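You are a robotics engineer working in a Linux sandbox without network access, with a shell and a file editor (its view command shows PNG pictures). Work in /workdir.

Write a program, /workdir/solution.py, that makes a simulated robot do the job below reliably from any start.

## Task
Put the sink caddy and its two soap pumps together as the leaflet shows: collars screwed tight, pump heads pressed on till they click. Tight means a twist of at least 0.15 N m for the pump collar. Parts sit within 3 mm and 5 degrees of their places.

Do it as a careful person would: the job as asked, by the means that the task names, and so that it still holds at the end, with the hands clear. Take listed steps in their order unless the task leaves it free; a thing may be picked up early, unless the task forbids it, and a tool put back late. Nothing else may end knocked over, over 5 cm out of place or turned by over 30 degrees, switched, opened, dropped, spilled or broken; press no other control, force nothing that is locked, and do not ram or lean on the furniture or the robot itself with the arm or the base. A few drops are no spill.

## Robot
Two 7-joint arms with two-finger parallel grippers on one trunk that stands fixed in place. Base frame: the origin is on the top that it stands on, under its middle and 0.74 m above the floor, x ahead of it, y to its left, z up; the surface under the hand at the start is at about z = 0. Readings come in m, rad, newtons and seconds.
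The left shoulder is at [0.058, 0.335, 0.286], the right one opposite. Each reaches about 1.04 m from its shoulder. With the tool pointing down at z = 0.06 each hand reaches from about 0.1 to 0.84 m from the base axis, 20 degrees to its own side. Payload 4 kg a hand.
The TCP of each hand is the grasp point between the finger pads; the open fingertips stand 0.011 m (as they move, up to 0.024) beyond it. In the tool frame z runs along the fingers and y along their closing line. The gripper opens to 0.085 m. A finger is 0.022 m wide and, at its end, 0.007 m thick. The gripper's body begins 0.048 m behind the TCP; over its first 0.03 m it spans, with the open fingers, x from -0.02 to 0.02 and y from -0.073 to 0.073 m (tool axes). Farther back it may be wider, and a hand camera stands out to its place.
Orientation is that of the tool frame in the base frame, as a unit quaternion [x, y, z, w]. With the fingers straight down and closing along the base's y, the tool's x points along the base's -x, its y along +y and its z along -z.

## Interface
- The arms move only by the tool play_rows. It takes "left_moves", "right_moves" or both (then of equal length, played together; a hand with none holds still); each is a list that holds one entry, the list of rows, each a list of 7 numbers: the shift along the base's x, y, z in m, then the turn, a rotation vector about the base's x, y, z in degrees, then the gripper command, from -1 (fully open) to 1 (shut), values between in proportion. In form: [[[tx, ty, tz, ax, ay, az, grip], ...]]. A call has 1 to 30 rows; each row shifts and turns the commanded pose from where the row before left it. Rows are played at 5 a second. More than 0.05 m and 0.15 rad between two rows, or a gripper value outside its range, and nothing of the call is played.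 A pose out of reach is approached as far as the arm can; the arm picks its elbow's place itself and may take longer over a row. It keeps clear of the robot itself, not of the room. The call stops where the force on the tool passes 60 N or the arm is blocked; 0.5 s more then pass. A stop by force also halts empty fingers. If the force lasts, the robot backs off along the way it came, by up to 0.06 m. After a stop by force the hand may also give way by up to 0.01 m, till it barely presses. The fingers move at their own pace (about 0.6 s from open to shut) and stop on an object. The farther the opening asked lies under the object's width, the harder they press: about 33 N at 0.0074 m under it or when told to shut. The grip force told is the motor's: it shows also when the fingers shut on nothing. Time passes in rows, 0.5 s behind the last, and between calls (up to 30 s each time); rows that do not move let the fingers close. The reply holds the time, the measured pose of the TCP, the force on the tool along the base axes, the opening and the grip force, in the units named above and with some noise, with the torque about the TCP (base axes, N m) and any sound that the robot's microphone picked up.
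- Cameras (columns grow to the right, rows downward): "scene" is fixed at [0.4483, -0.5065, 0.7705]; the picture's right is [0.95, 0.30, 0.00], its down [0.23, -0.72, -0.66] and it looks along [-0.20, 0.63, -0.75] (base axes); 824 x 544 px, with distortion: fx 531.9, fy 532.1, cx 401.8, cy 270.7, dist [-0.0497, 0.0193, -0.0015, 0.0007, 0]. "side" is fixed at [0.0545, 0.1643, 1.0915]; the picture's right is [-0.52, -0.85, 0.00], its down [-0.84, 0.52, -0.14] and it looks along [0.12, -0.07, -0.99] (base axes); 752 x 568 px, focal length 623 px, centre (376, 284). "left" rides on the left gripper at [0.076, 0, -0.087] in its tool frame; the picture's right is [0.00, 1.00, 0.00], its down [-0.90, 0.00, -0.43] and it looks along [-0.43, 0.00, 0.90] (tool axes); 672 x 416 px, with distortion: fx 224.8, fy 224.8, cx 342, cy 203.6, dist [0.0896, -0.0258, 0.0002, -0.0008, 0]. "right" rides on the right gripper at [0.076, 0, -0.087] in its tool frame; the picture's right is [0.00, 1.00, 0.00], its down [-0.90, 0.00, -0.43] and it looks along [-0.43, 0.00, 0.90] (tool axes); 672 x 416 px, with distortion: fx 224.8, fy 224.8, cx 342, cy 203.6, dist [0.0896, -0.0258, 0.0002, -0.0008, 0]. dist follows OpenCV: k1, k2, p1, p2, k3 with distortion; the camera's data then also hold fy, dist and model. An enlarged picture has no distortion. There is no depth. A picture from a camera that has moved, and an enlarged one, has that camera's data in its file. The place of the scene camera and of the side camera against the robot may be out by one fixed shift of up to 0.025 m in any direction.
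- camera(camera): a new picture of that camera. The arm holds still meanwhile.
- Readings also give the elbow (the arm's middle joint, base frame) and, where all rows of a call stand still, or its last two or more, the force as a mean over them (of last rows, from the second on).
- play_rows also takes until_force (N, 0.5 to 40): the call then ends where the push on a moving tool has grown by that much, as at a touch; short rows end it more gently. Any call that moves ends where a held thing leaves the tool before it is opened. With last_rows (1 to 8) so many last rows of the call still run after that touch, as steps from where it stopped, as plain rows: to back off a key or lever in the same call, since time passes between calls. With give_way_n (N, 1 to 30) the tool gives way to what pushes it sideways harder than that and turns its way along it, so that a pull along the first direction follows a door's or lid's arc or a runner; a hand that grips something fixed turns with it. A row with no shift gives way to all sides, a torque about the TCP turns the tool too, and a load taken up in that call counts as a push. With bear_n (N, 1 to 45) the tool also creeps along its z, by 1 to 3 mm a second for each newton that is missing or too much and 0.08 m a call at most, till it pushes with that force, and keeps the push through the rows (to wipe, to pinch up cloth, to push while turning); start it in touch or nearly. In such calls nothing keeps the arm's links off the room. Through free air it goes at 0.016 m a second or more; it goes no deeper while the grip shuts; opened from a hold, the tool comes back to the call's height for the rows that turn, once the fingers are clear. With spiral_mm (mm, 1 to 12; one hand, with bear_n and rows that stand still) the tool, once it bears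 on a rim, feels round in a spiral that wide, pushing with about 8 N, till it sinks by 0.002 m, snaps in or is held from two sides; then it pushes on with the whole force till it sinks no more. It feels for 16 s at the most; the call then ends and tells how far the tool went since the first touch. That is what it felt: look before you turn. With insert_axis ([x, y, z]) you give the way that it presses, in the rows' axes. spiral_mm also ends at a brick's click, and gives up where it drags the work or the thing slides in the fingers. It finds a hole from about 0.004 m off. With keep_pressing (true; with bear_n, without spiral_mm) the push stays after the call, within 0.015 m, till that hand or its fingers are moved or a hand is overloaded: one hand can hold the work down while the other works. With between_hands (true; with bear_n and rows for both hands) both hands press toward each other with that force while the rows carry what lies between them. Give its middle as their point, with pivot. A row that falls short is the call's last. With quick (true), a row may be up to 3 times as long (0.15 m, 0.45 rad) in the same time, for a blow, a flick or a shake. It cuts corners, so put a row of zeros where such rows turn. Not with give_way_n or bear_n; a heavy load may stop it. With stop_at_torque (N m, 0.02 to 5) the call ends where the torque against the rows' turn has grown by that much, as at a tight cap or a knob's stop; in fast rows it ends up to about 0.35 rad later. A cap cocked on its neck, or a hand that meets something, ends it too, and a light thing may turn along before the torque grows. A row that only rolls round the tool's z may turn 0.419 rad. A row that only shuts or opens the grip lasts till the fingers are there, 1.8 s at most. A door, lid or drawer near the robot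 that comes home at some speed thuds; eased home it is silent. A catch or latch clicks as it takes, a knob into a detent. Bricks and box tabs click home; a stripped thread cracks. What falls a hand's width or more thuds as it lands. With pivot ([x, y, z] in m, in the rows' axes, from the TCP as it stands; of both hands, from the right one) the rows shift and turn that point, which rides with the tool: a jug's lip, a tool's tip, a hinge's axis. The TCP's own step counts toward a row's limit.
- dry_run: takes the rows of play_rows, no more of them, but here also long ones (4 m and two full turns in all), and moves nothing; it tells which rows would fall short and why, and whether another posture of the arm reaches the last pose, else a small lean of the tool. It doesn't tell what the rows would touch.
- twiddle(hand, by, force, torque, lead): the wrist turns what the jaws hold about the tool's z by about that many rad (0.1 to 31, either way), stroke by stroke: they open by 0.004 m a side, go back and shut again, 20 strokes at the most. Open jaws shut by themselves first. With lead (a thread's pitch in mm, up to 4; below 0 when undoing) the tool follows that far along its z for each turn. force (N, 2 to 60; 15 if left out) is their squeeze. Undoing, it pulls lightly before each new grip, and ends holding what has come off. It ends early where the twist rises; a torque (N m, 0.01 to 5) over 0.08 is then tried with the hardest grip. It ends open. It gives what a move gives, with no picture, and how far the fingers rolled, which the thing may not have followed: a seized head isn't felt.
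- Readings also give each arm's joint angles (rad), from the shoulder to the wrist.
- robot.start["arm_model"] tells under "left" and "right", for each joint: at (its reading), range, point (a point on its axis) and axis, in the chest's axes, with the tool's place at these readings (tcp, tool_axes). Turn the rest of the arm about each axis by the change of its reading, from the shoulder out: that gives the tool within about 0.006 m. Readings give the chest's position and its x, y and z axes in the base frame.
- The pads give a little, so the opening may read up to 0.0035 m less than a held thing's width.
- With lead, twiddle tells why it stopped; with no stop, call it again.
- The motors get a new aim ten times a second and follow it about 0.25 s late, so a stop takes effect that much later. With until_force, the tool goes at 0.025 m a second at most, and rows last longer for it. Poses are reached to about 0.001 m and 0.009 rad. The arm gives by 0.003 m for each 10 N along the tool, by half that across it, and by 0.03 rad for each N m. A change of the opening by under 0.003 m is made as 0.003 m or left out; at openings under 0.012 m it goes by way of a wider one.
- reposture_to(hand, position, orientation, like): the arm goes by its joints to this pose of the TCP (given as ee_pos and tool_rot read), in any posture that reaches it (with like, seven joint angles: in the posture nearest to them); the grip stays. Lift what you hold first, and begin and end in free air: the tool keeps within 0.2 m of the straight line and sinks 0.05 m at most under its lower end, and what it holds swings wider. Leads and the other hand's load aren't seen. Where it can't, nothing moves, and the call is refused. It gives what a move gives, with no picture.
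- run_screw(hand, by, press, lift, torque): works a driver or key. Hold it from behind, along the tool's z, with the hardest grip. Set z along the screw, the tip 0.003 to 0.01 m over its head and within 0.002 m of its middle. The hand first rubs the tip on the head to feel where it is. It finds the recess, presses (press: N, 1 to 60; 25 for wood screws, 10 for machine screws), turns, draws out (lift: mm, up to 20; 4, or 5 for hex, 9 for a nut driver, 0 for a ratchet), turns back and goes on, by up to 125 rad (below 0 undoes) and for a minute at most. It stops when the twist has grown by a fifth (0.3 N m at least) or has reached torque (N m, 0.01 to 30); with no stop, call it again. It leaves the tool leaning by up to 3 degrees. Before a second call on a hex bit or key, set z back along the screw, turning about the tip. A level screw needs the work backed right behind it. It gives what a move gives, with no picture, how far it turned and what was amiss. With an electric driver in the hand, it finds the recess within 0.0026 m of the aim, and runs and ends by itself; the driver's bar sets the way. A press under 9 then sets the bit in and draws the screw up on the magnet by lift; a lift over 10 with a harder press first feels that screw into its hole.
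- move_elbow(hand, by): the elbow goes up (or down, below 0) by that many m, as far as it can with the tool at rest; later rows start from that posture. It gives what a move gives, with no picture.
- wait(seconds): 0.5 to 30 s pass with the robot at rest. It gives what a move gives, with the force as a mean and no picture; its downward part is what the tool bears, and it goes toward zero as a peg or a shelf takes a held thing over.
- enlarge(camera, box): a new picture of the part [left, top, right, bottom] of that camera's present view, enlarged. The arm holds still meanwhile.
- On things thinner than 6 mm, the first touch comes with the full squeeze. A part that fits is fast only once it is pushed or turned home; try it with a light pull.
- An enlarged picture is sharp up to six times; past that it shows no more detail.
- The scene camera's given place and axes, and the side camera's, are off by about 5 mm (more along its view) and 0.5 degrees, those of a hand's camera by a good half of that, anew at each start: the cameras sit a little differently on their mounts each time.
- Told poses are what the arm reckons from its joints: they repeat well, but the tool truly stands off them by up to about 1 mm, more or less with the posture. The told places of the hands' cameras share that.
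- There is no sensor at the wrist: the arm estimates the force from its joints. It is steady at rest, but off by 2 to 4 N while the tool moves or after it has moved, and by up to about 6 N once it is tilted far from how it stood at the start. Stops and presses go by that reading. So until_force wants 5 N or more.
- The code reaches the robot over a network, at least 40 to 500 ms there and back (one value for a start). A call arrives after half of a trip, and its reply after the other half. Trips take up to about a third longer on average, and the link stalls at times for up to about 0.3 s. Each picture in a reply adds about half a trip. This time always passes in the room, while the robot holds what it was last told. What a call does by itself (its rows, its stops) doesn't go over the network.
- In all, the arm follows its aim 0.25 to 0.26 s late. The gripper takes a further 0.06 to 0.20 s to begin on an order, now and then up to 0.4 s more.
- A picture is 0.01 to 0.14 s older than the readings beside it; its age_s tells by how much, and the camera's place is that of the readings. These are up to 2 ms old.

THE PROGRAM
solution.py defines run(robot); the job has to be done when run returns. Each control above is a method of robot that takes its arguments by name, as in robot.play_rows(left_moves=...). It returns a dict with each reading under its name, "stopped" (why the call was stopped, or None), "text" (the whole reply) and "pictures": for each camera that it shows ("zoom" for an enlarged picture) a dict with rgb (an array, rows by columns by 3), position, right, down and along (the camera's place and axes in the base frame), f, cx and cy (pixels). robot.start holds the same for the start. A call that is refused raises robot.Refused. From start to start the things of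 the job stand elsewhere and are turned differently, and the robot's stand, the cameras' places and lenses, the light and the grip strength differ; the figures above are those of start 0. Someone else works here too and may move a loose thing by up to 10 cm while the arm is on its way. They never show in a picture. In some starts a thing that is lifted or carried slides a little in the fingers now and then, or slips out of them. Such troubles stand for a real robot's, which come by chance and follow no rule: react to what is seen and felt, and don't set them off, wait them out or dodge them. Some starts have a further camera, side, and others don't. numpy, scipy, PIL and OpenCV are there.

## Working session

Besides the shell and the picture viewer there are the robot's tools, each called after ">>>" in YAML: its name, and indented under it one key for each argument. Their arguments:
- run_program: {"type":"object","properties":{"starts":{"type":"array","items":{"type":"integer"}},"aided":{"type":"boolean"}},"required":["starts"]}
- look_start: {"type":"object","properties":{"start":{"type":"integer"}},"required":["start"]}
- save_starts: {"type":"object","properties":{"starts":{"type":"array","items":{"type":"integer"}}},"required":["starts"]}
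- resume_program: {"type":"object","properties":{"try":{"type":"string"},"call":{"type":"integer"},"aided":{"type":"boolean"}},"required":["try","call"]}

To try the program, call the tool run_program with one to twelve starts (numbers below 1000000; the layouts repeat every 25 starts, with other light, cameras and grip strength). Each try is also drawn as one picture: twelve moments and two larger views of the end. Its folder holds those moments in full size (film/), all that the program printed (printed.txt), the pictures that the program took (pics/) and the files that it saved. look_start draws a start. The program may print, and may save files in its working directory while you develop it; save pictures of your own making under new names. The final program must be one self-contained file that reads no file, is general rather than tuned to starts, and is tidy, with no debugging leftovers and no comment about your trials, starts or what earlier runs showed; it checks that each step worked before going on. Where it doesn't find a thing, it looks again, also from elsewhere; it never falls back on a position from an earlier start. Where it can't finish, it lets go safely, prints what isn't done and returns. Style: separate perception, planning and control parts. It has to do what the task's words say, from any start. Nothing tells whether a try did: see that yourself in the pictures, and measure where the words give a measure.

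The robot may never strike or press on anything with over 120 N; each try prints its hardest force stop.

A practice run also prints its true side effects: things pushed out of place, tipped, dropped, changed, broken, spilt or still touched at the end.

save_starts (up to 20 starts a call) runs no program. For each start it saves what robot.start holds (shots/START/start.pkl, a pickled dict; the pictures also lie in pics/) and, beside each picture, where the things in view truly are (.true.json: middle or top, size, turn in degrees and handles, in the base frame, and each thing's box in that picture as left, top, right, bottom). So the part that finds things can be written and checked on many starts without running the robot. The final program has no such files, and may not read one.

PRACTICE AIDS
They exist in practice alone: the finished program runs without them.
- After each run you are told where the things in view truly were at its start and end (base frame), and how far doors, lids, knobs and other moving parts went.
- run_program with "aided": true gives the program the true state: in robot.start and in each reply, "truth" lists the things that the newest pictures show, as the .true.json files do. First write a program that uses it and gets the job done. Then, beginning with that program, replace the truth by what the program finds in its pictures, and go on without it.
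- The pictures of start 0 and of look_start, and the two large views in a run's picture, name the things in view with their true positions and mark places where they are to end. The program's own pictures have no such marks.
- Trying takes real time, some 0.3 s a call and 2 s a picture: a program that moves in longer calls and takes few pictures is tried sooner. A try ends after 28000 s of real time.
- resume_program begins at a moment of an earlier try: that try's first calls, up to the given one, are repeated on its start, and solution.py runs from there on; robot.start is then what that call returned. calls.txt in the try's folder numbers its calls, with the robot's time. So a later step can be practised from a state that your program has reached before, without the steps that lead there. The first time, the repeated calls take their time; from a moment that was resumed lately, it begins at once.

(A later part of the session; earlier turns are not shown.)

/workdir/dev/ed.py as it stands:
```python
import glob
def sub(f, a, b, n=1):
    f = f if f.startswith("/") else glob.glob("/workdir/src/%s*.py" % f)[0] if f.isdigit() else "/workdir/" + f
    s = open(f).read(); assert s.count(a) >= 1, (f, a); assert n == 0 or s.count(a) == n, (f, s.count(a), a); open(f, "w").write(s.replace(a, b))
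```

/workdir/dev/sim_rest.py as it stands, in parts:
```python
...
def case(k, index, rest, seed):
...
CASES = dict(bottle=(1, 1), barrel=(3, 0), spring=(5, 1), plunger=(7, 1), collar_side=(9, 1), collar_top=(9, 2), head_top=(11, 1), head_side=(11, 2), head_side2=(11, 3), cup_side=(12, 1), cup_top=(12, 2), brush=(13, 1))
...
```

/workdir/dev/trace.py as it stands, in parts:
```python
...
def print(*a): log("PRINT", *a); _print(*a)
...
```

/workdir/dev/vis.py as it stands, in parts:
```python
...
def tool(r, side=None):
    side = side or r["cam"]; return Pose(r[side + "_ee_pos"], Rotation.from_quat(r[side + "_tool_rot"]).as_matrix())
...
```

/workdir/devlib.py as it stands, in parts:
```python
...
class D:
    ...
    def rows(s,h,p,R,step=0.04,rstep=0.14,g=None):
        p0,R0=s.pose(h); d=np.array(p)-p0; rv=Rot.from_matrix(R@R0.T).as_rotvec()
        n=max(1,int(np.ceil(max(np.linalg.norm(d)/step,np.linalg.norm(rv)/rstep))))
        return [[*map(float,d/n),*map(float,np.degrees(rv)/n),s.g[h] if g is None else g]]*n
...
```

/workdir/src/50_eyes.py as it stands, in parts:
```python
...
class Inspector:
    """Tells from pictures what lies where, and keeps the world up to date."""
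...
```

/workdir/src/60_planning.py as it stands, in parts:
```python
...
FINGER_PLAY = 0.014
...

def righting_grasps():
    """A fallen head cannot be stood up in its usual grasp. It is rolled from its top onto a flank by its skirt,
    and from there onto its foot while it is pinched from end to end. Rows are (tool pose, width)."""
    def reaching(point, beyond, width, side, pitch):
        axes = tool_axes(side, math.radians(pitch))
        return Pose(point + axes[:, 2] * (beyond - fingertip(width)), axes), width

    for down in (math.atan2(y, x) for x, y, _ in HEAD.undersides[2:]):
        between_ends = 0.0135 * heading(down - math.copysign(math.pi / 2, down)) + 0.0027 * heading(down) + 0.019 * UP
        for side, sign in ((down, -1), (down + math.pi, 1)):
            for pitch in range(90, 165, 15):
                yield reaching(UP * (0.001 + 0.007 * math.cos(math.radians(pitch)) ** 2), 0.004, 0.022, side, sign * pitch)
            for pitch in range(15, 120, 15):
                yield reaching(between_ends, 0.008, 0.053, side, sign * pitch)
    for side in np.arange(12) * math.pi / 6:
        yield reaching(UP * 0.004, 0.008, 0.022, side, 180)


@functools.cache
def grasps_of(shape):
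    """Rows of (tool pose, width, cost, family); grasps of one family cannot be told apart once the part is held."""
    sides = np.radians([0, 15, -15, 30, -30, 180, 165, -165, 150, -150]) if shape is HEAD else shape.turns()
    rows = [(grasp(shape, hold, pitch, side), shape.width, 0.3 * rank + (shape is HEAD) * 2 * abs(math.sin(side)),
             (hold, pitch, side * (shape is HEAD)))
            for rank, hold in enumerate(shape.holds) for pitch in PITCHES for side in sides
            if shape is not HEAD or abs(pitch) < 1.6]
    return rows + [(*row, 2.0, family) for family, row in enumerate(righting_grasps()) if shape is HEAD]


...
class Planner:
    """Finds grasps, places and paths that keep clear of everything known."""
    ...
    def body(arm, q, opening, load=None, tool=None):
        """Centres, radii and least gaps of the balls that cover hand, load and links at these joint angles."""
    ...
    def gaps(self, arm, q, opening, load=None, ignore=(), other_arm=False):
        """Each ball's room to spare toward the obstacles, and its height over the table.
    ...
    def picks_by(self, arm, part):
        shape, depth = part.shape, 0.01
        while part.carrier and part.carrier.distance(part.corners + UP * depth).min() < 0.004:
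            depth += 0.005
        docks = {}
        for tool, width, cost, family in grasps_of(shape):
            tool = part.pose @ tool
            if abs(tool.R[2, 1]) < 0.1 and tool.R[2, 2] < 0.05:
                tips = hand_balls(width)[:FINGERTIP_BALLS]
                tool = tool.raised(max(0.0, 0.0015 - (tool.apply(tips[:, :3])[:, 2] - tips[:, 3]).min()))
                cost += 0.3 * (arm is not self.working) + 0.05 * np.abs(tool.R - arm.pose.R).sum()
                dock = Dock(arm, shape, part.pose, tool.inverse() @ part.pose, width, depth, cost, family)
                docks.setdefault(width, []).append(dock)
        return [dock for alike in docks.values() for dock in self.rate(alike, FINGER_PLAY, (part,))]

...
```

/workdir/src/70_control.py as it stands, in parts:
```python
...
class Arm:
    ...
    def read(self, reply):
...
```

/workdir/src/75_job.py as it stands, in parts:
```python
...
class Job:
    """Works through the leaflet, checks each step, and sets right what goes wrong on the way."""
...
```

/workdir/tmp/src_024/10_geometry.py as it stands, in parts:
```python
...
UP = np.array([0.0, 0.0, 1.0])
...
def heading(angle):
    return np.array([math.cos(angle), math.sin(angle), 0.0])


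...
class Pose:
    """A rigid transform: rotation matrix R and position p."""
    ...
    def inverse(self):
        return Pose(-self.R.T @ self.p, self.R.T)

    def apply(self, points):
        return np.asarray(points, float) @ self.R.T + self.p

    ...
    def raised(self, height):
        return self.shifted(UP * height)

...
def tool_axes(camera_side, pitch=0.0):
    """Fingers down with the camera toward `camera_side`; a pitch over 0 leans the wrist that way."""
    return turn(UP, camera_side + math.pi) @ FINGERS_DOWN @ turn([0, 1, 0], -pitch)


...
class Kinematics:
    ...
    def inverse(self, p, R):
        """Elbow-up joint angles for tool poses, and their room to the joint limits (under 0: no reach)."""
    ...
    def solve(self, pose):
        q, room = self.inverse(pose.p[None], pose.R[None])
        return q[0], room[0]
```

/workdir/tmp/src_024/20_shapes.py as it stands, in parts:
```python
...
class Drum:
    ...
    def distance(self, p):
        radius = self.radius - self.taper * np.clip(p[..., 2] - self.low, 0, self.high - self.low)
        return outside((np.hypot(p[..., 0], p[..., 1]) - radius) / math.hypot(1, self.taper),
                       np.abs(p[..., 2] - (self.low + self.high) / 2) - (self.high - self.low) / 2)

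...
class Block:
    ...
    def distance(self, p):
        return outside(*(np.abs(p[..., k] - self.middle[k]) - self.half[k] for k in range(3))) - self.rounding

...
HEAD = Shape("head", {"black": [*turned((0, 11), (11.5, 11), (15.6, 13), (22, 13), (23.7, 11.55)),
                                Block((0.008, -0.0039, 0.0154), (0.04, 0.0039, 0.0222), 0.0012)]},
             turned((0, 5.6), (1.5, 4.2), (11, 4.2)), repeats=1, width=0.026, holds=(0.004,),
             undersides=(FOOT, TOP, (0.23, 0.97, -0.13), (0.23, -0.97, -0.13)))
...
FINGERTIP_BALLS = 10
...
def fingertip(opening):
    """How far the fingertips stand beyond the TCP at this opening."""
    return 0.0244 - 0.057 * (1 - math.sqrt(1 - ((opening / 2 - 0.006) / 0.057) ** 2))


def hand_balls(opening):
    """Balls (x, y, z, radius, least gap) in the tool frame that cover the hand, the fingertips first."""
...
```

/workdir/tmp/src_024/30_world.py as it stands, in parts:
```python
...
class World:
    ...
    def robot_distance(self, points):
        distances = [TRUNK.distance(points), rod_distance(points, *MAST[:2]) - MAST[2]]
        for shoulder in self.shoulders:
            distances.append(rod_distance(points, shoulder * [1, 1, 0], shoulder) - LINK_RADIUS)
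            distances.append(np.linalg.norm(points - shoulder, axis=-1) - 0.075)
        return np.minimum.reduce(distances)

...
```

```bash
cd /workdir/dev; export OMP_NUM_THREADS=1; (timeout 570 python3 sim_rest.py head_top 0 1 3 7 2 4 6 9 > ../tmp/a.txt 2>&1 & timeout 570 python3 sim_rest.py head_side 0 1 2 3 7 4 8 9 10 > ../tmp/b.txt 2>&1; wait); cat ../tmp/a.txt ../tmp/b.txt | sed -e "s/{'rows.*//" | grep -v "^ *$"
```

```text
CASE 0 head for the green bottle rest 1 seed 0 [0.433 0.113] gap 0.009 Setback: no hand can get at the head for the green bottle.
Setback: lost.
FAILED too many setbacks
0 done 11 t 0 cpu 9 
CASE 1 head for the green bottle rest 1 seed 100 [ 0.242 -0.488] gap 0.006 Setback: no hand can get at the head for the green bottle.
Setback: lost.
FAILED too many setbacks
1 done 11 t 0 cpu 11 
CASE 3 head for the green bottle rest 1 seed 300 [0.189 0.032] gap 0.002 Setback: no hand can get at the head for the green bottle.
Setback: lost.
FAILED too many setbacks
3 done 11 t 0 cpu 10 
CASE 7 head for the green bottle rest 1 seed 700 [ 0.039 -0.438] gap 0.044 OK 7 done 12 t 170 cpu 22 
    cadd:r-45(2.6) +cadd:r-45(1.7) head:r-30(6.0) +head:r-30(1.2) head:r60(4.1) +head:r-37(1.3) head:r53(3.6) +head:r-30(1.3) head:r0(0.3) +head:r0(1.4)
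CASE 2 head for the green bottle rest 1 seed 200 [ 0.318 -0.528] gap 0.057 OK 2 done 12 t 108 cpu 23 
    head:r-45(4.0) +head:r52(3.5) head:r38(4.5) +head:r-45(2.3) head:r-15(1.1) +head:r-15(2.0)
CASE 4 head for the green bottle rest 1 seed 400 [ 0.343 -0.018] gap 0.100 OK 4 done 12 t 118 cpu 25 
    head:l-45(4.0) +head:l52(2.7) head:r-23(3.4) +head:r60(2.5) head:r15(1.2) +head:r15(1.3)
CASE 6 head for the green bottle rest 1 seed 600 [ 0.244 -0.821] gap 0.075 OK 6 done 12 t 98 cpu 14 
    head:r60(5.3) +head:r-37(1.4) head:r38(3.3) +head:r-45(1.5) head:r-15(0.7) +head:r-15(1.2)
CASE 9 head for the green bottle rest 1 seed 900 [ 0.392 -0.271] gap 0.092 OK 9 done 12 t 134 cpu 25 
    head:l-45(3.9) +head:l52(3.1) head:r38(4.0) +head:r-45(1.6) head:l0(0.5) +head:l0(0.8)
CASE 0 head for the green bottle rest 2 seed 0 [0.446 0.061] gap 0.013 OK 0 done 12 t 105 cpu 15 
    head:l37(4.8) +head:l37(1.1) head:r38(3.9) +head:r-45(1.6) head:r0(0.3) +head:r0(0.8)
CASE 1 head for the green bottle rest 2 seed 100 [ 0.242 -0.488] gap 0.013 OK 1 done 12 t 94 cpu 14 
    head:r-7(5.8) +head:r-7(1.1) head:r38(3.7) +head:r-45(1.7) head:r-45(2.6) +head:r-45(2.1)
CASE 2 head for the green bottle rest 2 seed 200 [ 0.318 -0.528] gap 0.032 OK 2 done 12 t 101 cpu 16 
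    head:r-7(3.0) +head:r-7(1.0) head:r38(3.5) +head:r-45(2.4) head:r0(0.7) +head:r0(2.6)
CASE 3 head for the green bottle rest 2 seed 300 [0.2   0.018] gap 0.018 Setback: no hand can get at the head for the green bottle.
Setback: lost.
FAILED too many setbacks
3 done 11 t 0 cpu 10 
CASE 7 head for the green bottle rest 2 seed 700 [ 0.039 -0.438] gap 0.043 Setback: no hand can get at the head for the green bottle.
Setback: lost.
FAILED too many setbacks
7 done 11 t 40 cpu 9 
    cadd:r-45(2.6) +cadd:r-45(1.7)
CASE 4 head for the green bottle rest 2 seed 400 [ 0.343 -0.018] gap 0.100 OK 4 done 12 t 72 cpu 21 
    head:l38(5.7) +head:l-45(2.0) head:l-15(0.8) +head:l-15(1.5)
CASE 8 head for the green bottle rest 2 seed 800 [ 0.466 -0.403] gap 0.100 OK 8 done 12 t 86 cpu 14 
    head:l53(3.7) +head:l-30(1.2) head:l0(0.3) +head:l0(1.8)
CASE 9 head for the green bottle rest 2 seed 900 [ 0.392 -0.271] gap 0.064 OK 9 done 12 t 75 cpu 12 
    head:l-38(3.6) +head:l45(2.2) head:l0(0.5) +head:l0(1.0)
CASE 10 head for the green bottle rest 2 seed 1000 [ 0.178 -0.728] gap 0.008 OK 10 done 12 t 81 cpu 16 
    head:r-23(3.7) +head:r60(2.9) head:r-30(1.2) +head:r-30(1.8)
```

```bash
cd /workdir/dev; python3 - <<'E'
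from ed import sub
s = open("/workdir/src/60_planning.py").read()
a = s.index("def righting_grasps():"); b = s.index("@functools.cache\ndef grasps_of")
s = s[:a] + '''def fallen_head_grasps():
    """Rows of (tool pose, width). A fallen head cannot be stood up in its usual grasp: it is rolled from its top onto
    a flank by its skirt, and from there onto its foot while it is pinched from end to end. The rest only move it."""
    def reaching(point, beyond, width, axes):
        return Pose(point + axes[:, 2] * (beyond - fingertip(width)), axes), width

    def by_skirt(side, pitch):
        return reaching(UP * (0.001 + 0.007 * math.cos(pitch) ** 2), 0.004, 0.022, tool_axes(side, pitch))

    for down in (math.atan2(y, x) for x, y, _ in HEAD.undersides[2:]):
        between_ends = 0.0135 * heading(down - math.copysign(math.pi / 2, down)) + 0.0027 * heading(down) + 0.019 * UP
        for side, sign in ((down, -1), (down + math.pi, 1)):
            for pitch in np.radians(np.arange(90, 150, 15)):
                yield by_skirt(side, sign * pitch)
            for pitch in np.radians(np.arange(15, 120, 15)):
                yield reaching(between_ends, 0.008, 0.053, tool_axes(side, sign * pitch))
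            for along in map(heading, down + np.radians(np.arange(-45, 60, 15))):
                yield reaching(HEAD.middle, 0.005, HEAD.height, np.c_[np.cross(sign * UP, along), sign * UP, along])
    for side, pitch in itertools.product(np.arange(12) * math.pi / 6, np.radians([180, 155, -155])):
        yield by_skirt(side, pitch)


''' + s[b:]
open("/workdir/src/60_planning.py", "w").write(s)
sub("60", "enumerate(righting_grasps())", "enumerate(fallen_head_grasps())")
sub("60", "if abs(tool.R[2, 1]) < 0.1 and", "if abs(tool.R[2, 1]) < 0.14 and")
E
export OMP_NUM_THREADS=1; (timeout 570 python3 sim_rest.py head_top 0 1 3 8:1 5 10 11 > ../tmp/a.txt 2>&1 & (timeout 570 python3 sim_rest.py head_side 3 7 5 11; timeout 300 python3 sim_rest.py head_side2 0:1 1:1 2:1 3:1 4:1) > ../tmp/b.txt 2>&1; wait); cat ../tmp/a.txt ../tmp/b.txt | sed -e "s/{'rows.*//" -e "s/for the green bottle//g" | grep -v -E "^ *$|lost|FAILED"
```

```text
CASE 0 head  rest 1 seed 0 [0.433 0.113] gap 0.009 Setback: no hand can get at the head .
0 done 11 t 0 cpu 9 
CASE 1 head  rest 1 seed 100 [ 0.242 -0.488] gap 0.006 OK 1 done 12 t 128 cpu 27 
    head:r-25(5.7) +head:r-25(0.8) head:r60(4.1) +head:r-37(1.4) head:r38(4.1) +head:r-45(1.7) head:r-45(2.6) +head:r-45(2.1)
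CASE 3 head  rest 1 seed 300 [0.189 0.032] gap 0.002 OK 3 done 12 t 216 cpu 32 
    head:r25(5.7) +head:r25(0.8) head:r60(3.7) +head:r-37(3.4) head:l38(5.5) +head:l-45(2.7) head:r0(0.6) +head:r0(0.8)
CASE 8 head  rest 1 seed 801 [ 0.479 -0.393] gap 0.100 OK 8 done 12 t 139 cpu 35 
    head:r-45(4.1) +head:r52(2.1) head:l53(3.9) +head:l-30(1.4) head:r-15(1.3) +head:r-15(1.0)
CASE 5 head  rest 1 seed 500 [-0.085  0.067] gap 0.012 Setback: no hand can get at the head .
5 done 11 t 0 cpu 7 
CASE 10 head  rest 1 seed 1000 [ 0.178 -0.728] gap 0.008 OK 10 done 12 t 108 cpu 21 
    head:r-45(5.1) +head:r52(3.6) head:r-38(4.1) +head:r45(2.0) head:r-30(1.2) +head:r-30(1.9)
CASE 11 head  rest 1 seed 1100 [ 0.329 -0.259] gap 0.100 OK 11 done 12 t 200 cpu 46 
    cadd:r0(0.4) +cadd:r0(0.1) head:l0(2.4) +head:l0(0.2) head:l60(3.9) +head:l-37(2.3) head:r38(6.8) +head:r-45(2.0) head:l0(0.6) +head:l0(0.9)
CASE 3 head  rest 2 seed 300 [0.2   0.018] gap 0.018 Setback: no hand can get at the head .
3 done 11 t 0 cpu 10 
CASE 7 head  rest 2 seed 700 [ 0.039 -0.438] gap 0.043 Setback: no hand can get at the head .
7 done 11 t 40 cpu 10 
    cadd:r-45(2.6) +cadd:r-45(1.7)
CASE 5 head  rest 2 seed 500 [-0.085  0.067] gap 0.041 OK 5 done 12 t 165 cpu 18 
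    head:l-45(5.3) +head:l-45(1.7) head:r-38(3.9) +head:r45(1.6) head:r0(0.4) +head:r0(1.0)
CASE 11 head  rest 2 seed 1100 [ 0.329 -0.259] gap 0.098 OK 11 done 12 t 107 cpu 16 
    cadd:r0(0.4) +cadd:r0(0.1) head:l38(4.3) +head:l-45(1.7) head:l0(0.3) +head:l0(0.7)
CASE 0 head  rest 3 seed 1 [0.503 0.035] gap 0.006 OK 0 done 12 t 84 cpu 13 
    head:l38(4.0) +head:l-45(1.6) head:l0(0.3) +head:l0(0.9)
CASE 1 head  rest 3 seed 101 [ 0.155 -0.433] gap 0.028 OK 1 done 12 t 100 cpu 14 
    head:r-45(5.9) +head:r-45(1.5) head:r38(4.7) +head:r-45(1.9) head:r-45(1.6) +head:r-45(2.1)
CASE 2 head  rest 3 seed 201 [ 0.265 -0.505] gap 0.029 OK 2 done 12 t 95 cpu 17 
    head:r-17(3.7) +head:r-17(1.0) head:r38(4.2) +head:r-45(1.8) head:r-15(1.0) +head:r-15(2.0)
CASE 3 head  rest 3 seed 301 [ 0.157 -0.098] gap 0.078 OK 3 done 12 t 123 cpu 23 
    head:l7(2.9) +head:l7(0.7) head:l53(6.4) +head:l-30(1.8) head:r0(0.5) +head:r0(0.6)
CASE 4 head  rest 3 seed 401 [0.367 0.154] gap 0.009 OK 4 done 12 t 91 cpu 16 
    head:l53(6.8) +head:l-30(1.5) head:r15(1.5) +head:r15(1.5)
```

```bash
cd /workdir/dev; export OMP_NUM_THREADS=1; (timeout 1500 python3 sim_rest.py bottle,barrel,spring,plunger 0 1 2 3 4 5 6 7 8 9 > ../tmp/a.txt 2>&1 & timeout 1500 python3 sim_rest.py collar_side,collar_top,cup_side,cup_top,brush 0 1 2 3 4 5 6 7 > ../tmp/b.txt 2>&1; wait); cat ../tmp/a.txt ../tmp/b.txt | sed -e "s/{'rows.*//" -e "s/for the [a-z]* bottle//g" -e "s/seed [0-9]*//" -e "s/([0-9.]*)//g" | grep -v -E "^ *$|lost|FAILED" | paste -sd' ' | sed -e "s/CASE/\n/g" -e "s/  */ /g"
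```

```text
Still running in the background as job /tmp/bash_jobs.1000/5ca08e3ce947 (pid 7841).
```

```bash
cat /tmp/bash_jobs.1000/5ca08e3ce947/stdout | sed -e "s/ done [0-9]* t [0-9]* cpu / c/" -e "s/Setback: no hand can get at the/NOHAND/" | cut -c1-150
```

```text
 0 green bottle rest 1 [ 0.331 -0.074] gap 0.071 OK 0 c10 gree:r15 +gree:r-75 
 1 green bottle rest 1 [ 0.177 -0.802] gap 0.018 OK 1 c12 gree:r15 +gree:r-75 
 2 green bottle rest 1 [ 0.168 -0.527] gap 0.033 OK 2 c11 gree:l45 +gree:l-45 
 3 green bottle rest 1 [-0.134 0.037] gap 0.022 NOHAND green bottle. 3 c10 
 4 green bottle rest 1 [ 0.201 -0.188] gap 0.006 NOHAND green bottle. 4 c12 
 5 green bottle rest 1 [0.082 0.137] gap 0.044 OK 5 c10 gree:r0 +gree:r0 gree:l30 +gree:l-60 
 6 green bottle rest 1 [ 0.445 -0.73 ] gap 0.004 OK 6 c7 gree:r0 +gree:r90 
 7 green bottle rest 1 [ 0.36 -0.68] gap 0.025 OK 7 c8 cadd:r-45 +cadd:r-45 gree:r30 +gree:r-60 
 8 green bottle rest 1 [ 0.372 -0.529] gap 0.034 OK 8 c7 gree:r-30 +gree:r60 
 9 green bottle rest 1 [ 0.111 -0.628] gap 0.100 OK 9 c13 gree:r-45 +gree:r-45 gree:l0 +gree:l0 gree:r-45 +gree:r45 
 0 barrel rest 0 [ 0.28 -0.048] gap 0.071 OK 0 c10 barr:r-24 +barr:r60 
 1 barrel rest 0 [ 0.183 -0.431] gap 0.002 NOHAND barrel . 1 c12 
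 2 barrel rest 0 [ 0.306 -0.591] gap 0.008 OK 2 c12 coll:r-30 +coll:r-30 barr:r24 +barr:r-60 
 3 barrel rest 0 [ 0.149 -0.052] gap 0.014 OK 3 c11 barr:l9 +barr:l-75 
 4 barrel rest 0 [ 0.224 -0.051] gap 0.009 OK 4 c14 barr:r-24 +barr:r60 
 5 barrel rest 0 [ 0.189 -0.049] gap 0.048 OK 5 c7 barr:l-6 +barr:l-90 
 6 barrel rest 0 [ 0.346 -0.61 ] gap 0.001 NOHAND barrel . 6 c7 
 7 barrel rest 0 [ 0.23 -0.593] gap 0.003 NOHAND barrel . 7 c11 cadd:r-45 +cadd:r-45 head:r0 +head:r0 
 8 barrel rest 0 [ 0.267 -0.4 ] gap 0.004 OK 8 c9 barr:r-24 +barr:r60 
 9 barrel rest 0 [ 0.252 -0.274] gap 0.063 OK 9 c9 barr:l-39 +barr:l45 
 0 spring rest 1 [ 0.393 -0.078] gap 0.079 OK 0 c10 spri:r-30 +spri:r60 
 1 spring rest 1 [ 0.426 -0.582] gap 0.085 OK 1 c12 spri:r15 +spri:r-75 
 2 spring rest 1 [ 0.255 -0.812] gap 0.044 OK 2 c11 spri:r15 +spri:r-75 
 3 spring rest 1 [ 0.163 -0.011] gap 0.019 OK 3 c11 spri:l15 +spri:l-75 
 4 spring rest 1 [0.175 0.083] gap 0.011 OK 4 c15 head:r0 +head:r0 spri:r-15 +spri:r75 
 5 spring rest 1 [0.024 0.148] gap 0.083 OK 5 c7 spri:r-0 +spri:r-90 
 6 spring rest 1 [ 0.457 -0.904] gap 0.073 OK 6 c9 spri:r15 +spri:r15 spri:r15 +spri:r-75 
 7 spring rest 1 [ 0.04 -0.757] gap 0.078 OK 7 c11 cadd:r-45 +cadd:r-45 spri:r30 +spri:r-60 
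 8 spring rest 1 [ 0.177 -0.152] gap 0.013 NOHAND spring . 8 c11 coll:l0 +coll:l0 
 9 spring rest 1 [ 0.35 -0.412] gap 0.049 OK 9 c10 spri:r-30 +spri:r60 
 0 plunger rest 1 [ 0.21 -0.013] gap 0.024 NOHAND plunger . 0 c10 
 1 plunger rest 1 [ 0.179 -0.42 ] gap 0.002 NOHAND plunger . 1 c12 
 2 plunger rest 1 [ 0.235 -0.619] gap 0.007 OK 2 c13 head:r-15 +head:r-15 plun:r3 +plun:r-90 
 3 plunger rest 1 [ 0.073 -0.007] gap 0.010 NOHAND plunger . 3 c12 coll:r0 +coll:r0 head:l0 +head:l0 
 4 plunger rest 1 [0.121 0.003] gap 0.015 NOHAND plunger . 4 c15 head:r0 +head:r0 coll:r0 +coll:r0 
 5 plunger rest 1 [0.127 0.015] gap 0.049 OK 5 c13 plun:l-27 +plun:l-27 plun:r-33 +plun:r60 
 6 plunger rest 1 [ 0.195 -0.608] gap 0.014 NOHAND plunger . 6 c7 
 7 plunger rest 1 [ 0.105 -0.554] gap 0.026 NOHAND plunger . 7 c11 cadd:r-45 +cadd:r-45 head:r-30 +head:r-30 
 8 plunger rest 1 [ 0.153 -0.38 ] gap 0.017 OK 8 c11 plun:l63 +plun:l-30 
 9 plunger rest 1 [ 0.09 -0.4 ] gap 0.007 NOHAND plunger . 9 c9 
 0 collar rest 1 [0.295 0.139] gap 0.002 NOHAND collar . 0 c9 
 1 collar rest 1 [ 0.342 -0.632] gap 0.019 OK 1 c14 coll:r30 +coll:r31 coll:r15 +coll:r-75 coll:r0 
 2 collar rest 1 [ 0.358 -0.511] gap 0.021 OK 2 c12 coll:r0 +coll:r-90 coll:r0 
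 3 collar rest 1 [0.098 0.126] gap 0.014 NOHAND collar . 3 c10 
 4 collar rest 1 [0.167 0.155] gap 0.004 OK 4 c12 coll:r0 +coll:r90 coll:l0 
 5 collar rest 1 [ 0.047 -0.133] gap 0.010 NOHAND collar . 5 c6 
 6 collar rest 1 [ 0.038 -0.456] gap 0.053 OK 6 c6 coll:r-45 +coll:r45 coll:r0 
 7 collar rest 1 [ 0.348 -0.472] gap 0.021 OK 7 c9 cadd:r-45 +cadd:r-45 coll:r-30 +coll:r-30 coll:r30 +coll:r-60 coll:r0 
 0 collar rest 2 [0.295 0.139] gap 0.005 OK 0 c9 coll:r-30 +coll:r61 coll:r15 +coll:r-75 coll:r0 
 1 collar rest 2 [ 0.342 -0.632] gap 0.022 OK 1 c10 coll:r60 +coll:r-31 coll:r15 +coll:r-75 coll:r0 
 2 collar rest 2 [ 0.358 -0.511] gap 0.026 OK 2 c13 coll:r45 +coll:r-45 coll:r15 +coll:r-75 coll:r0 
 3 collar rest 2 [0.098 0.126] gap 0.019 OK 3 c14 coll:l-45 +coll:l46 coll:r30 +coll:r-60 coll:r0 
 4 collar rest 2 [0.167 0.155] gap 0.009 OK 4 c17 coll:l-30 +coll:l61 coll:r-30 +coll:r60 coll:l0 
 5 collar rest 2 [ 0.047 -0.133] gap 0.014 OK 5 c12 coll:r-45 +coll:r46 coll:l30 +coll:l-60 coll:l0 
 6 collar rest 2 [ 0.038 -0.456] gap 0.059 OK 6 c9 coll:r-45 +coll:r46 coll:r30 +coll:r-60 coll:r0 
 7 collar rest 2 [ 0.348 -0.472] gap 0.023 OK 7 c12 cadd:r-45 +cadd:r-45 coll:r-30 +coll:r61 coll:r30 +coll:r-60 coll:r0 
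 0 cup rest 1 [0.239 0.284] gap 0.049 OK 0 c21 cup:r0 +cup:r0 cup:r30 +cup:r-60 cup:r0 +cup:r0 
 1 cup rest 1 [ 0.238 -0.332] gap 0.017 OK 1 c19 cup:r-30 +cup:r60 cup:r0 +cup:r0 
 2 cup rest 1 [ 0.374 -0.304] gap 0.040 OK 2 c36 cup:l60 +cup:l-30 cup:r0 +cup:r0 
 3 cup rest 1 [0.137 0.183] gap 0.018 OK 3 c26 cup:r15 +cup:r18 cup:r-15 +cup:r75 cup:r0 +cup:r0 
 4 cup rest 1 [0.161 0.305] gap 0.016 OK 4 c27 cup:r-15 +cup:r-18 cup:r30 +cup:r-60 cup:r0 +cup:r0 
 5 cup rest 1 [0.479 0.229] gap 0.032 OK 5 c23 cup:l-0 +cup:l0 cup:l45 +cup:l-45 cup:r0 +cup:r0 
 6 cup rest 1 [ 0.289 -0.463] gap 0.011 OK 6 c25 cup:l45 +cup:l-45 cup:r0 +cup:r0 
 7 cup rest 1 [0.338 0.011] gap 0.085 OK 7 c73 cadd:r-45 +cadd:r-45 cup:r30 +cup:r-60 cup:r-30 +cup:r-30 cup:r0 +cup:r0 
 0 cup rest 2 [0.239 0.284] gap 0.050 OK 0 c22 cup:r-45 +cup:r46 cup:r30 +cup:r-60 cup:r0 +cup:r0 
 1 cup rest 2 [ 0.238 -0.332] gap 0.025 OK 1 c31 cup:l60 +cup:l-31 cup:l0 +cup:l0 cup:l-45 +cup:l45 cup:r0 +cup:r0 
 2 cup rest 2 [ 0.374 -0.304] gap 0.049 OK 2 c33 cup:l60 +cup:l-31 cup:l15 +cup:l18 cup:l-30 +cup:l60 cup:r0 +cup:r0 
 3 cup rest 2 [0.137 0.183] gap 0.028 OK 3 c43 cup:r-30 +cup:r61 cup:r15 +cup:r18 cup:l-45 +cup:l45 cup:r0 +cup:r0 
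 4 cup rest 2 [0.161 0.305] gap 0.025 OK 4 c22 cup:r60 +cup:r-30 cup:r30 +cup:r-60 cup:r0 +cup:r0 
 5 cup rest 2 [0.479 0.229] gap 0.039 OK 5 c24 cup:l-45 +cup:l45 cup:l-45 +cup:l45 cup:r0 +cup:r0 
 6 cup rest 2 [ 0.289 -0.463] gap 0.014 OK 6 c23 cup:l-45 +cup:l46 cup:r-45 +cup:r45 cup:r0 +cup:r0 
 7 cup rest 2 [0.338 0.011] gap 0.094 OK 7 c23 cadd:r-45 +cadd:r-45 cup:r45 +cup:r-46 cup:l-45 +cup:l45 cup:r0 +cup:r0 
 0 brush rest 1 [0.339 0.221] gap 0.072 OK 0 c9 brus:r18 +brus:r-75 
 1 brush rest 1 [ 0.276 -0.34 ] gap 0.010 OK 1 c11 brus:r-33 +brus:r60 
 2 brush rest 1 [ 0.16 -0.31] gap 0.026 OK 2 c10 brus:l-33 +brus:l60 
 3 brush rest 1 [0.326 0.182] gap 0.015 OK 3 c15 brus:l-48 +brus:l45 brus:r0 +brus:r0 
 4 brush rest 1 [0.375 0.599] gap 0.003 NOHAND brush. 4 c12 
 5 brush rest 1 [0.229 0.342] gap 0.078 OK 5 c8 brus:r-12 +brus:r-12 brus:r-48 +brus:r45 
 6 brush rest 1 [ 0.197 -0.348] gap 0.040 OK 6 c9 brus:r-33 +brus:r-33 brus:l-33 +brus:l60 
 7 brush rest 1 [ 0.365 -0.216] gap 0.052 OK 7 c14 cadd:r-45 +cadd:r-45 brus:l48 +brus:l-45 brus:r0 +brus:r0
```

```bash
cd /workdir/dev; cat > sim_why.py <<'E'
from sim_rest import *
import sim_rest
old = Inspector.give_up
def give_up(self, part):
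    P = PL[0]; w = P.world; rows = []
    for arm in P.arms:
        for tool, width, cost, fam in grasps_of(part.shape):
            tool = part.pose @ tool
            if abs(tool.R[2, 1]) < 0.14 and tool.R[2, 2] < 0.05:
                tips = hand_balls(width)[:FINGERTIP_BALLS]; tool = tool.raised(max(0.0, 0.0015 - (tool.apply(tips[:, :3])[:, 2] - tips[:, 3]).min()))
                q, room = arm.kinematics.solve(tool)
                if room < 0.04: continue
                g, h = P.gaps(arm, q[None], width + FINGER_PLAY, ignore=(part,)); c, r, _ = P.body(arm, q[None], width + FINGER_PLAY); i = g[0].argmin(); pt = c[0, i]
                near = min([(o.distance(pt), o.shape.name) for o in w.placed if o is not part] + [(w.robot_distance(pt) - .006, "robot"), (w.room.distance(pt[None])[0] - .004, "room")])
                rows.append((min(g.min(), h.min() + 0.002), arm.side, fam, near[1], tool.inverse().apply(pt), r[i]))
    rows.sort(key=lambda r: -r[0]); print()
    for r in rows[:2]: print("   margin %.1f" % (1000 * r[0]), r[1], "hold %s pitch %.0f" % (r[2][0], math.degrees(r[2][1])) if isinstance(r[2], tuple) else r[2], r[3], (1000 * r[4]).round(), r[5])
    raise KeyboardInterrupt
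Inspector.give_up = give_up
PL = [None]; oi = Planner.picks
def picks(self, part):
    if len(self.world.parts) > 10 and self.working is not 5 and PL[0] is None: PL[0] = self
    return oi(self, part)
oj = Job.__init__
def ji(self, r): oj(self, r); PL[0] = self.planner
Job.__init__ = ji
for a in sys.argv[1:]:
    name, k = a.split(":")
    try: case(int(k), *CASES[name], 100 * int(k))
    except KeyboardInterrupt: pass
E
export OMP_NUM_THREADS=1; (python3 sim_why.py plunger:0 plunger:1 plunger:3 plunger:4 plunger:6 plunger:7 plunger:9 spring:8 > ../tmp/a.txt 2>&1 & python3 sim_why.py barrel:1 barrel:6 barrel:7 bottle:3 bottle:4 collar_side:0 collar_side:3 collar_side:5 brush:4 > ../tmp/b.txt 2>&1; wait); cat ../tmp/a.txt ../tmp/b.txt | grep -v -E "Warning|self.working" | sed -e "s/for the [a-z]* bottle//g"
```

```text
CASE 0 plunger  rest 1 seed 0 [ 0.21  -0.013] gap 0.024 
   margin -8.3 left hold 0.039 pitch -45 caddy [ 10. -31. -22.] 0.012
   margin -8.3 right hold 0.039 pitch 45 caddy [-10.  31. -22.] 0.012
CASE 1 plunger  rest 1 seed 100 [ 0.179 -0.42 ] gap 0.002 
   margin -10.1 right hold 0.03 pitch -150 caddy [ 5. 18. 11.] 0.007
   margin -15.1 right hold 0.039 pitch -150 caddy [ 5. 18. 11.] 0.007
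CASE 3 plunger  rest 1 seed 300 [ 0.073 -0.007] gap 0.010 
   margin -31.7 left hold 0.03 pitch 135 robot [ -8.  46. -46.] 0.012
   margin -33.1 right hold 0.03 pitch -75 amber bottle [  8.  46. -46.] 0.012
CASE 4 plunger  rest 1 seed 400 [0.121 0.003] gap 0.015 
   margin -0.4 left hold 0.03 pitch -120 robot [ 80.   0. -99.] 0.024
   margin -5.5 left hold 0.039 pitch -120 robot [  8. -59. -70.] 0.012
CASE 6 plunger  rest 1 seed 600 [ 0.195 -0.608] gap 0.014 
   margin -0.0 right hold 0.03 pitch 120 caddy [ -5. -18.  11.] 0.007
   margin -0.0 right hold 0.03 pitch -120 caddy [ 5. 18. 11.] 0.007
CASE 7 plunger  rest 1 seed 700 [ 0.105 -0.554] gap 0.026 
   margin -7.1 right hold 0.03 pitch 120 green bottle [ -8. -46. -46.] 0.012
   margin -10.7 right hold 0.039 pitch 75 green bottle [  8. -59. -70.] 0.012
CASE 9 plunger  rest 1 seed 900 [ 0.09 -0.4 ] gap 0.007 
   margin -18.9 right hold 0.03 pitch 150 stand [ 10. -31. -22.] 0.012
   margin -18.9 right hold 0.039 pitch 150 robot [-5. 18. 11.] 0.007
CASE 8 spring  rest 1 seed 800 [ 0.177 -0.152] gap 0.013 
   margin -8.6 left hold 0.014 pitch -150 caddy [-10.  33. -22.] 0.012
   margin -11.8 left hold 0.014 pitch -120 amber bottle [ 10.  33. -22.] 0.012
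CASE 1 barrel  rest 0 seed 100 [ 0.183 -0.431] gap 0.002 
   margin -24.7 right hold 0.099 pitch 120 green bottle [  8. -60. -74.] 0.012
   margin -35.4 right hold 0.099 pitch 135 green bottle [  8. -60. -74.] 0.012
CASE 6 barrel  rest 0 seed 600 [ 0.346 -0.61 ] gap 0.001 
   margin -22.0 right hold 0.099 pitch -120 caddy [ 5. 23. 11.] 0.007
   margin -22.0 right hold 0.099 pitch 120 caddy [ -5. -23.  11.] 0.007
CASE 7 barrel  rest 0 seed 700 [ 0.23  -0.593] gap 0.003 
   margin -9.1 right hold 0.099 pitch -105 green bottle [  8.  49. -48.] 0.012
   margin -11.3 right hold 0.099 pitch 105 stand [ 80.  -0. -99.] 0.024
CASE 3 green bottle rest 1 seed 300 [-0.134  0.037] gap 0.022 
   margin 17.7 left hold 0.048 pitch 135 robot [-10.  53. -28.] 0.012
   margin 16.7 left hold 0.048 pitch -150 robot [ 80.  -0. -99.] 0.024
CASE 4 green bottle rest 1 seed 400 [ 0.201 -0.188] gap 0.006 
   margin -9.1 right hold 0.048 pitch 135 stand [-10. -53. -28.] 0.012
   margin -15.3 right hold 0.048 pitch 150 stand [ -5. -40.   5.] 0.007
CASE 0 collar  rest 1 seed 0 [0.295 0.139] gap 0.002 
   margin -4.9 left hold 0.008 pitch -135 caddy [  7. -27.  18.] 0.0035
   margin -5.2 right hold 0.008 pitch -105 caddy [  5. -31.   9.] 0.007
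CASE 3 collar  rest 1 seed 300 [0.098 0.126] gap 0.014 
   margin -0.7 right hold 0.008 pitch -90 collar [ -46.    0. -105.] 0.024
   margin -19.6 right hold 0.008 pitch -75 robot [  -0.    0. -310.] 0.055
CASE 5 collar  rest 1 seed 500 [ 0.047 -0.133] gap 0.010 
   margin -7.2 left hold 0.008 pitch 90 stand [-10.  43. -24.] 0.012
   margin -7.2 left hold 0.008 pitch -90 stand [ 10. -43. -24.] 0.012
CASE 4 brush rest 1 seed 400 [0.375 0.599] gap 0.003 
   margin -11.7 left hold 0.058 pitch 105 room [ -0. -27.  18.] 0.0035
   margin -11.7 left hold 0.058 pitch -105 room [ 0. 27. 18.] 0.0035
```

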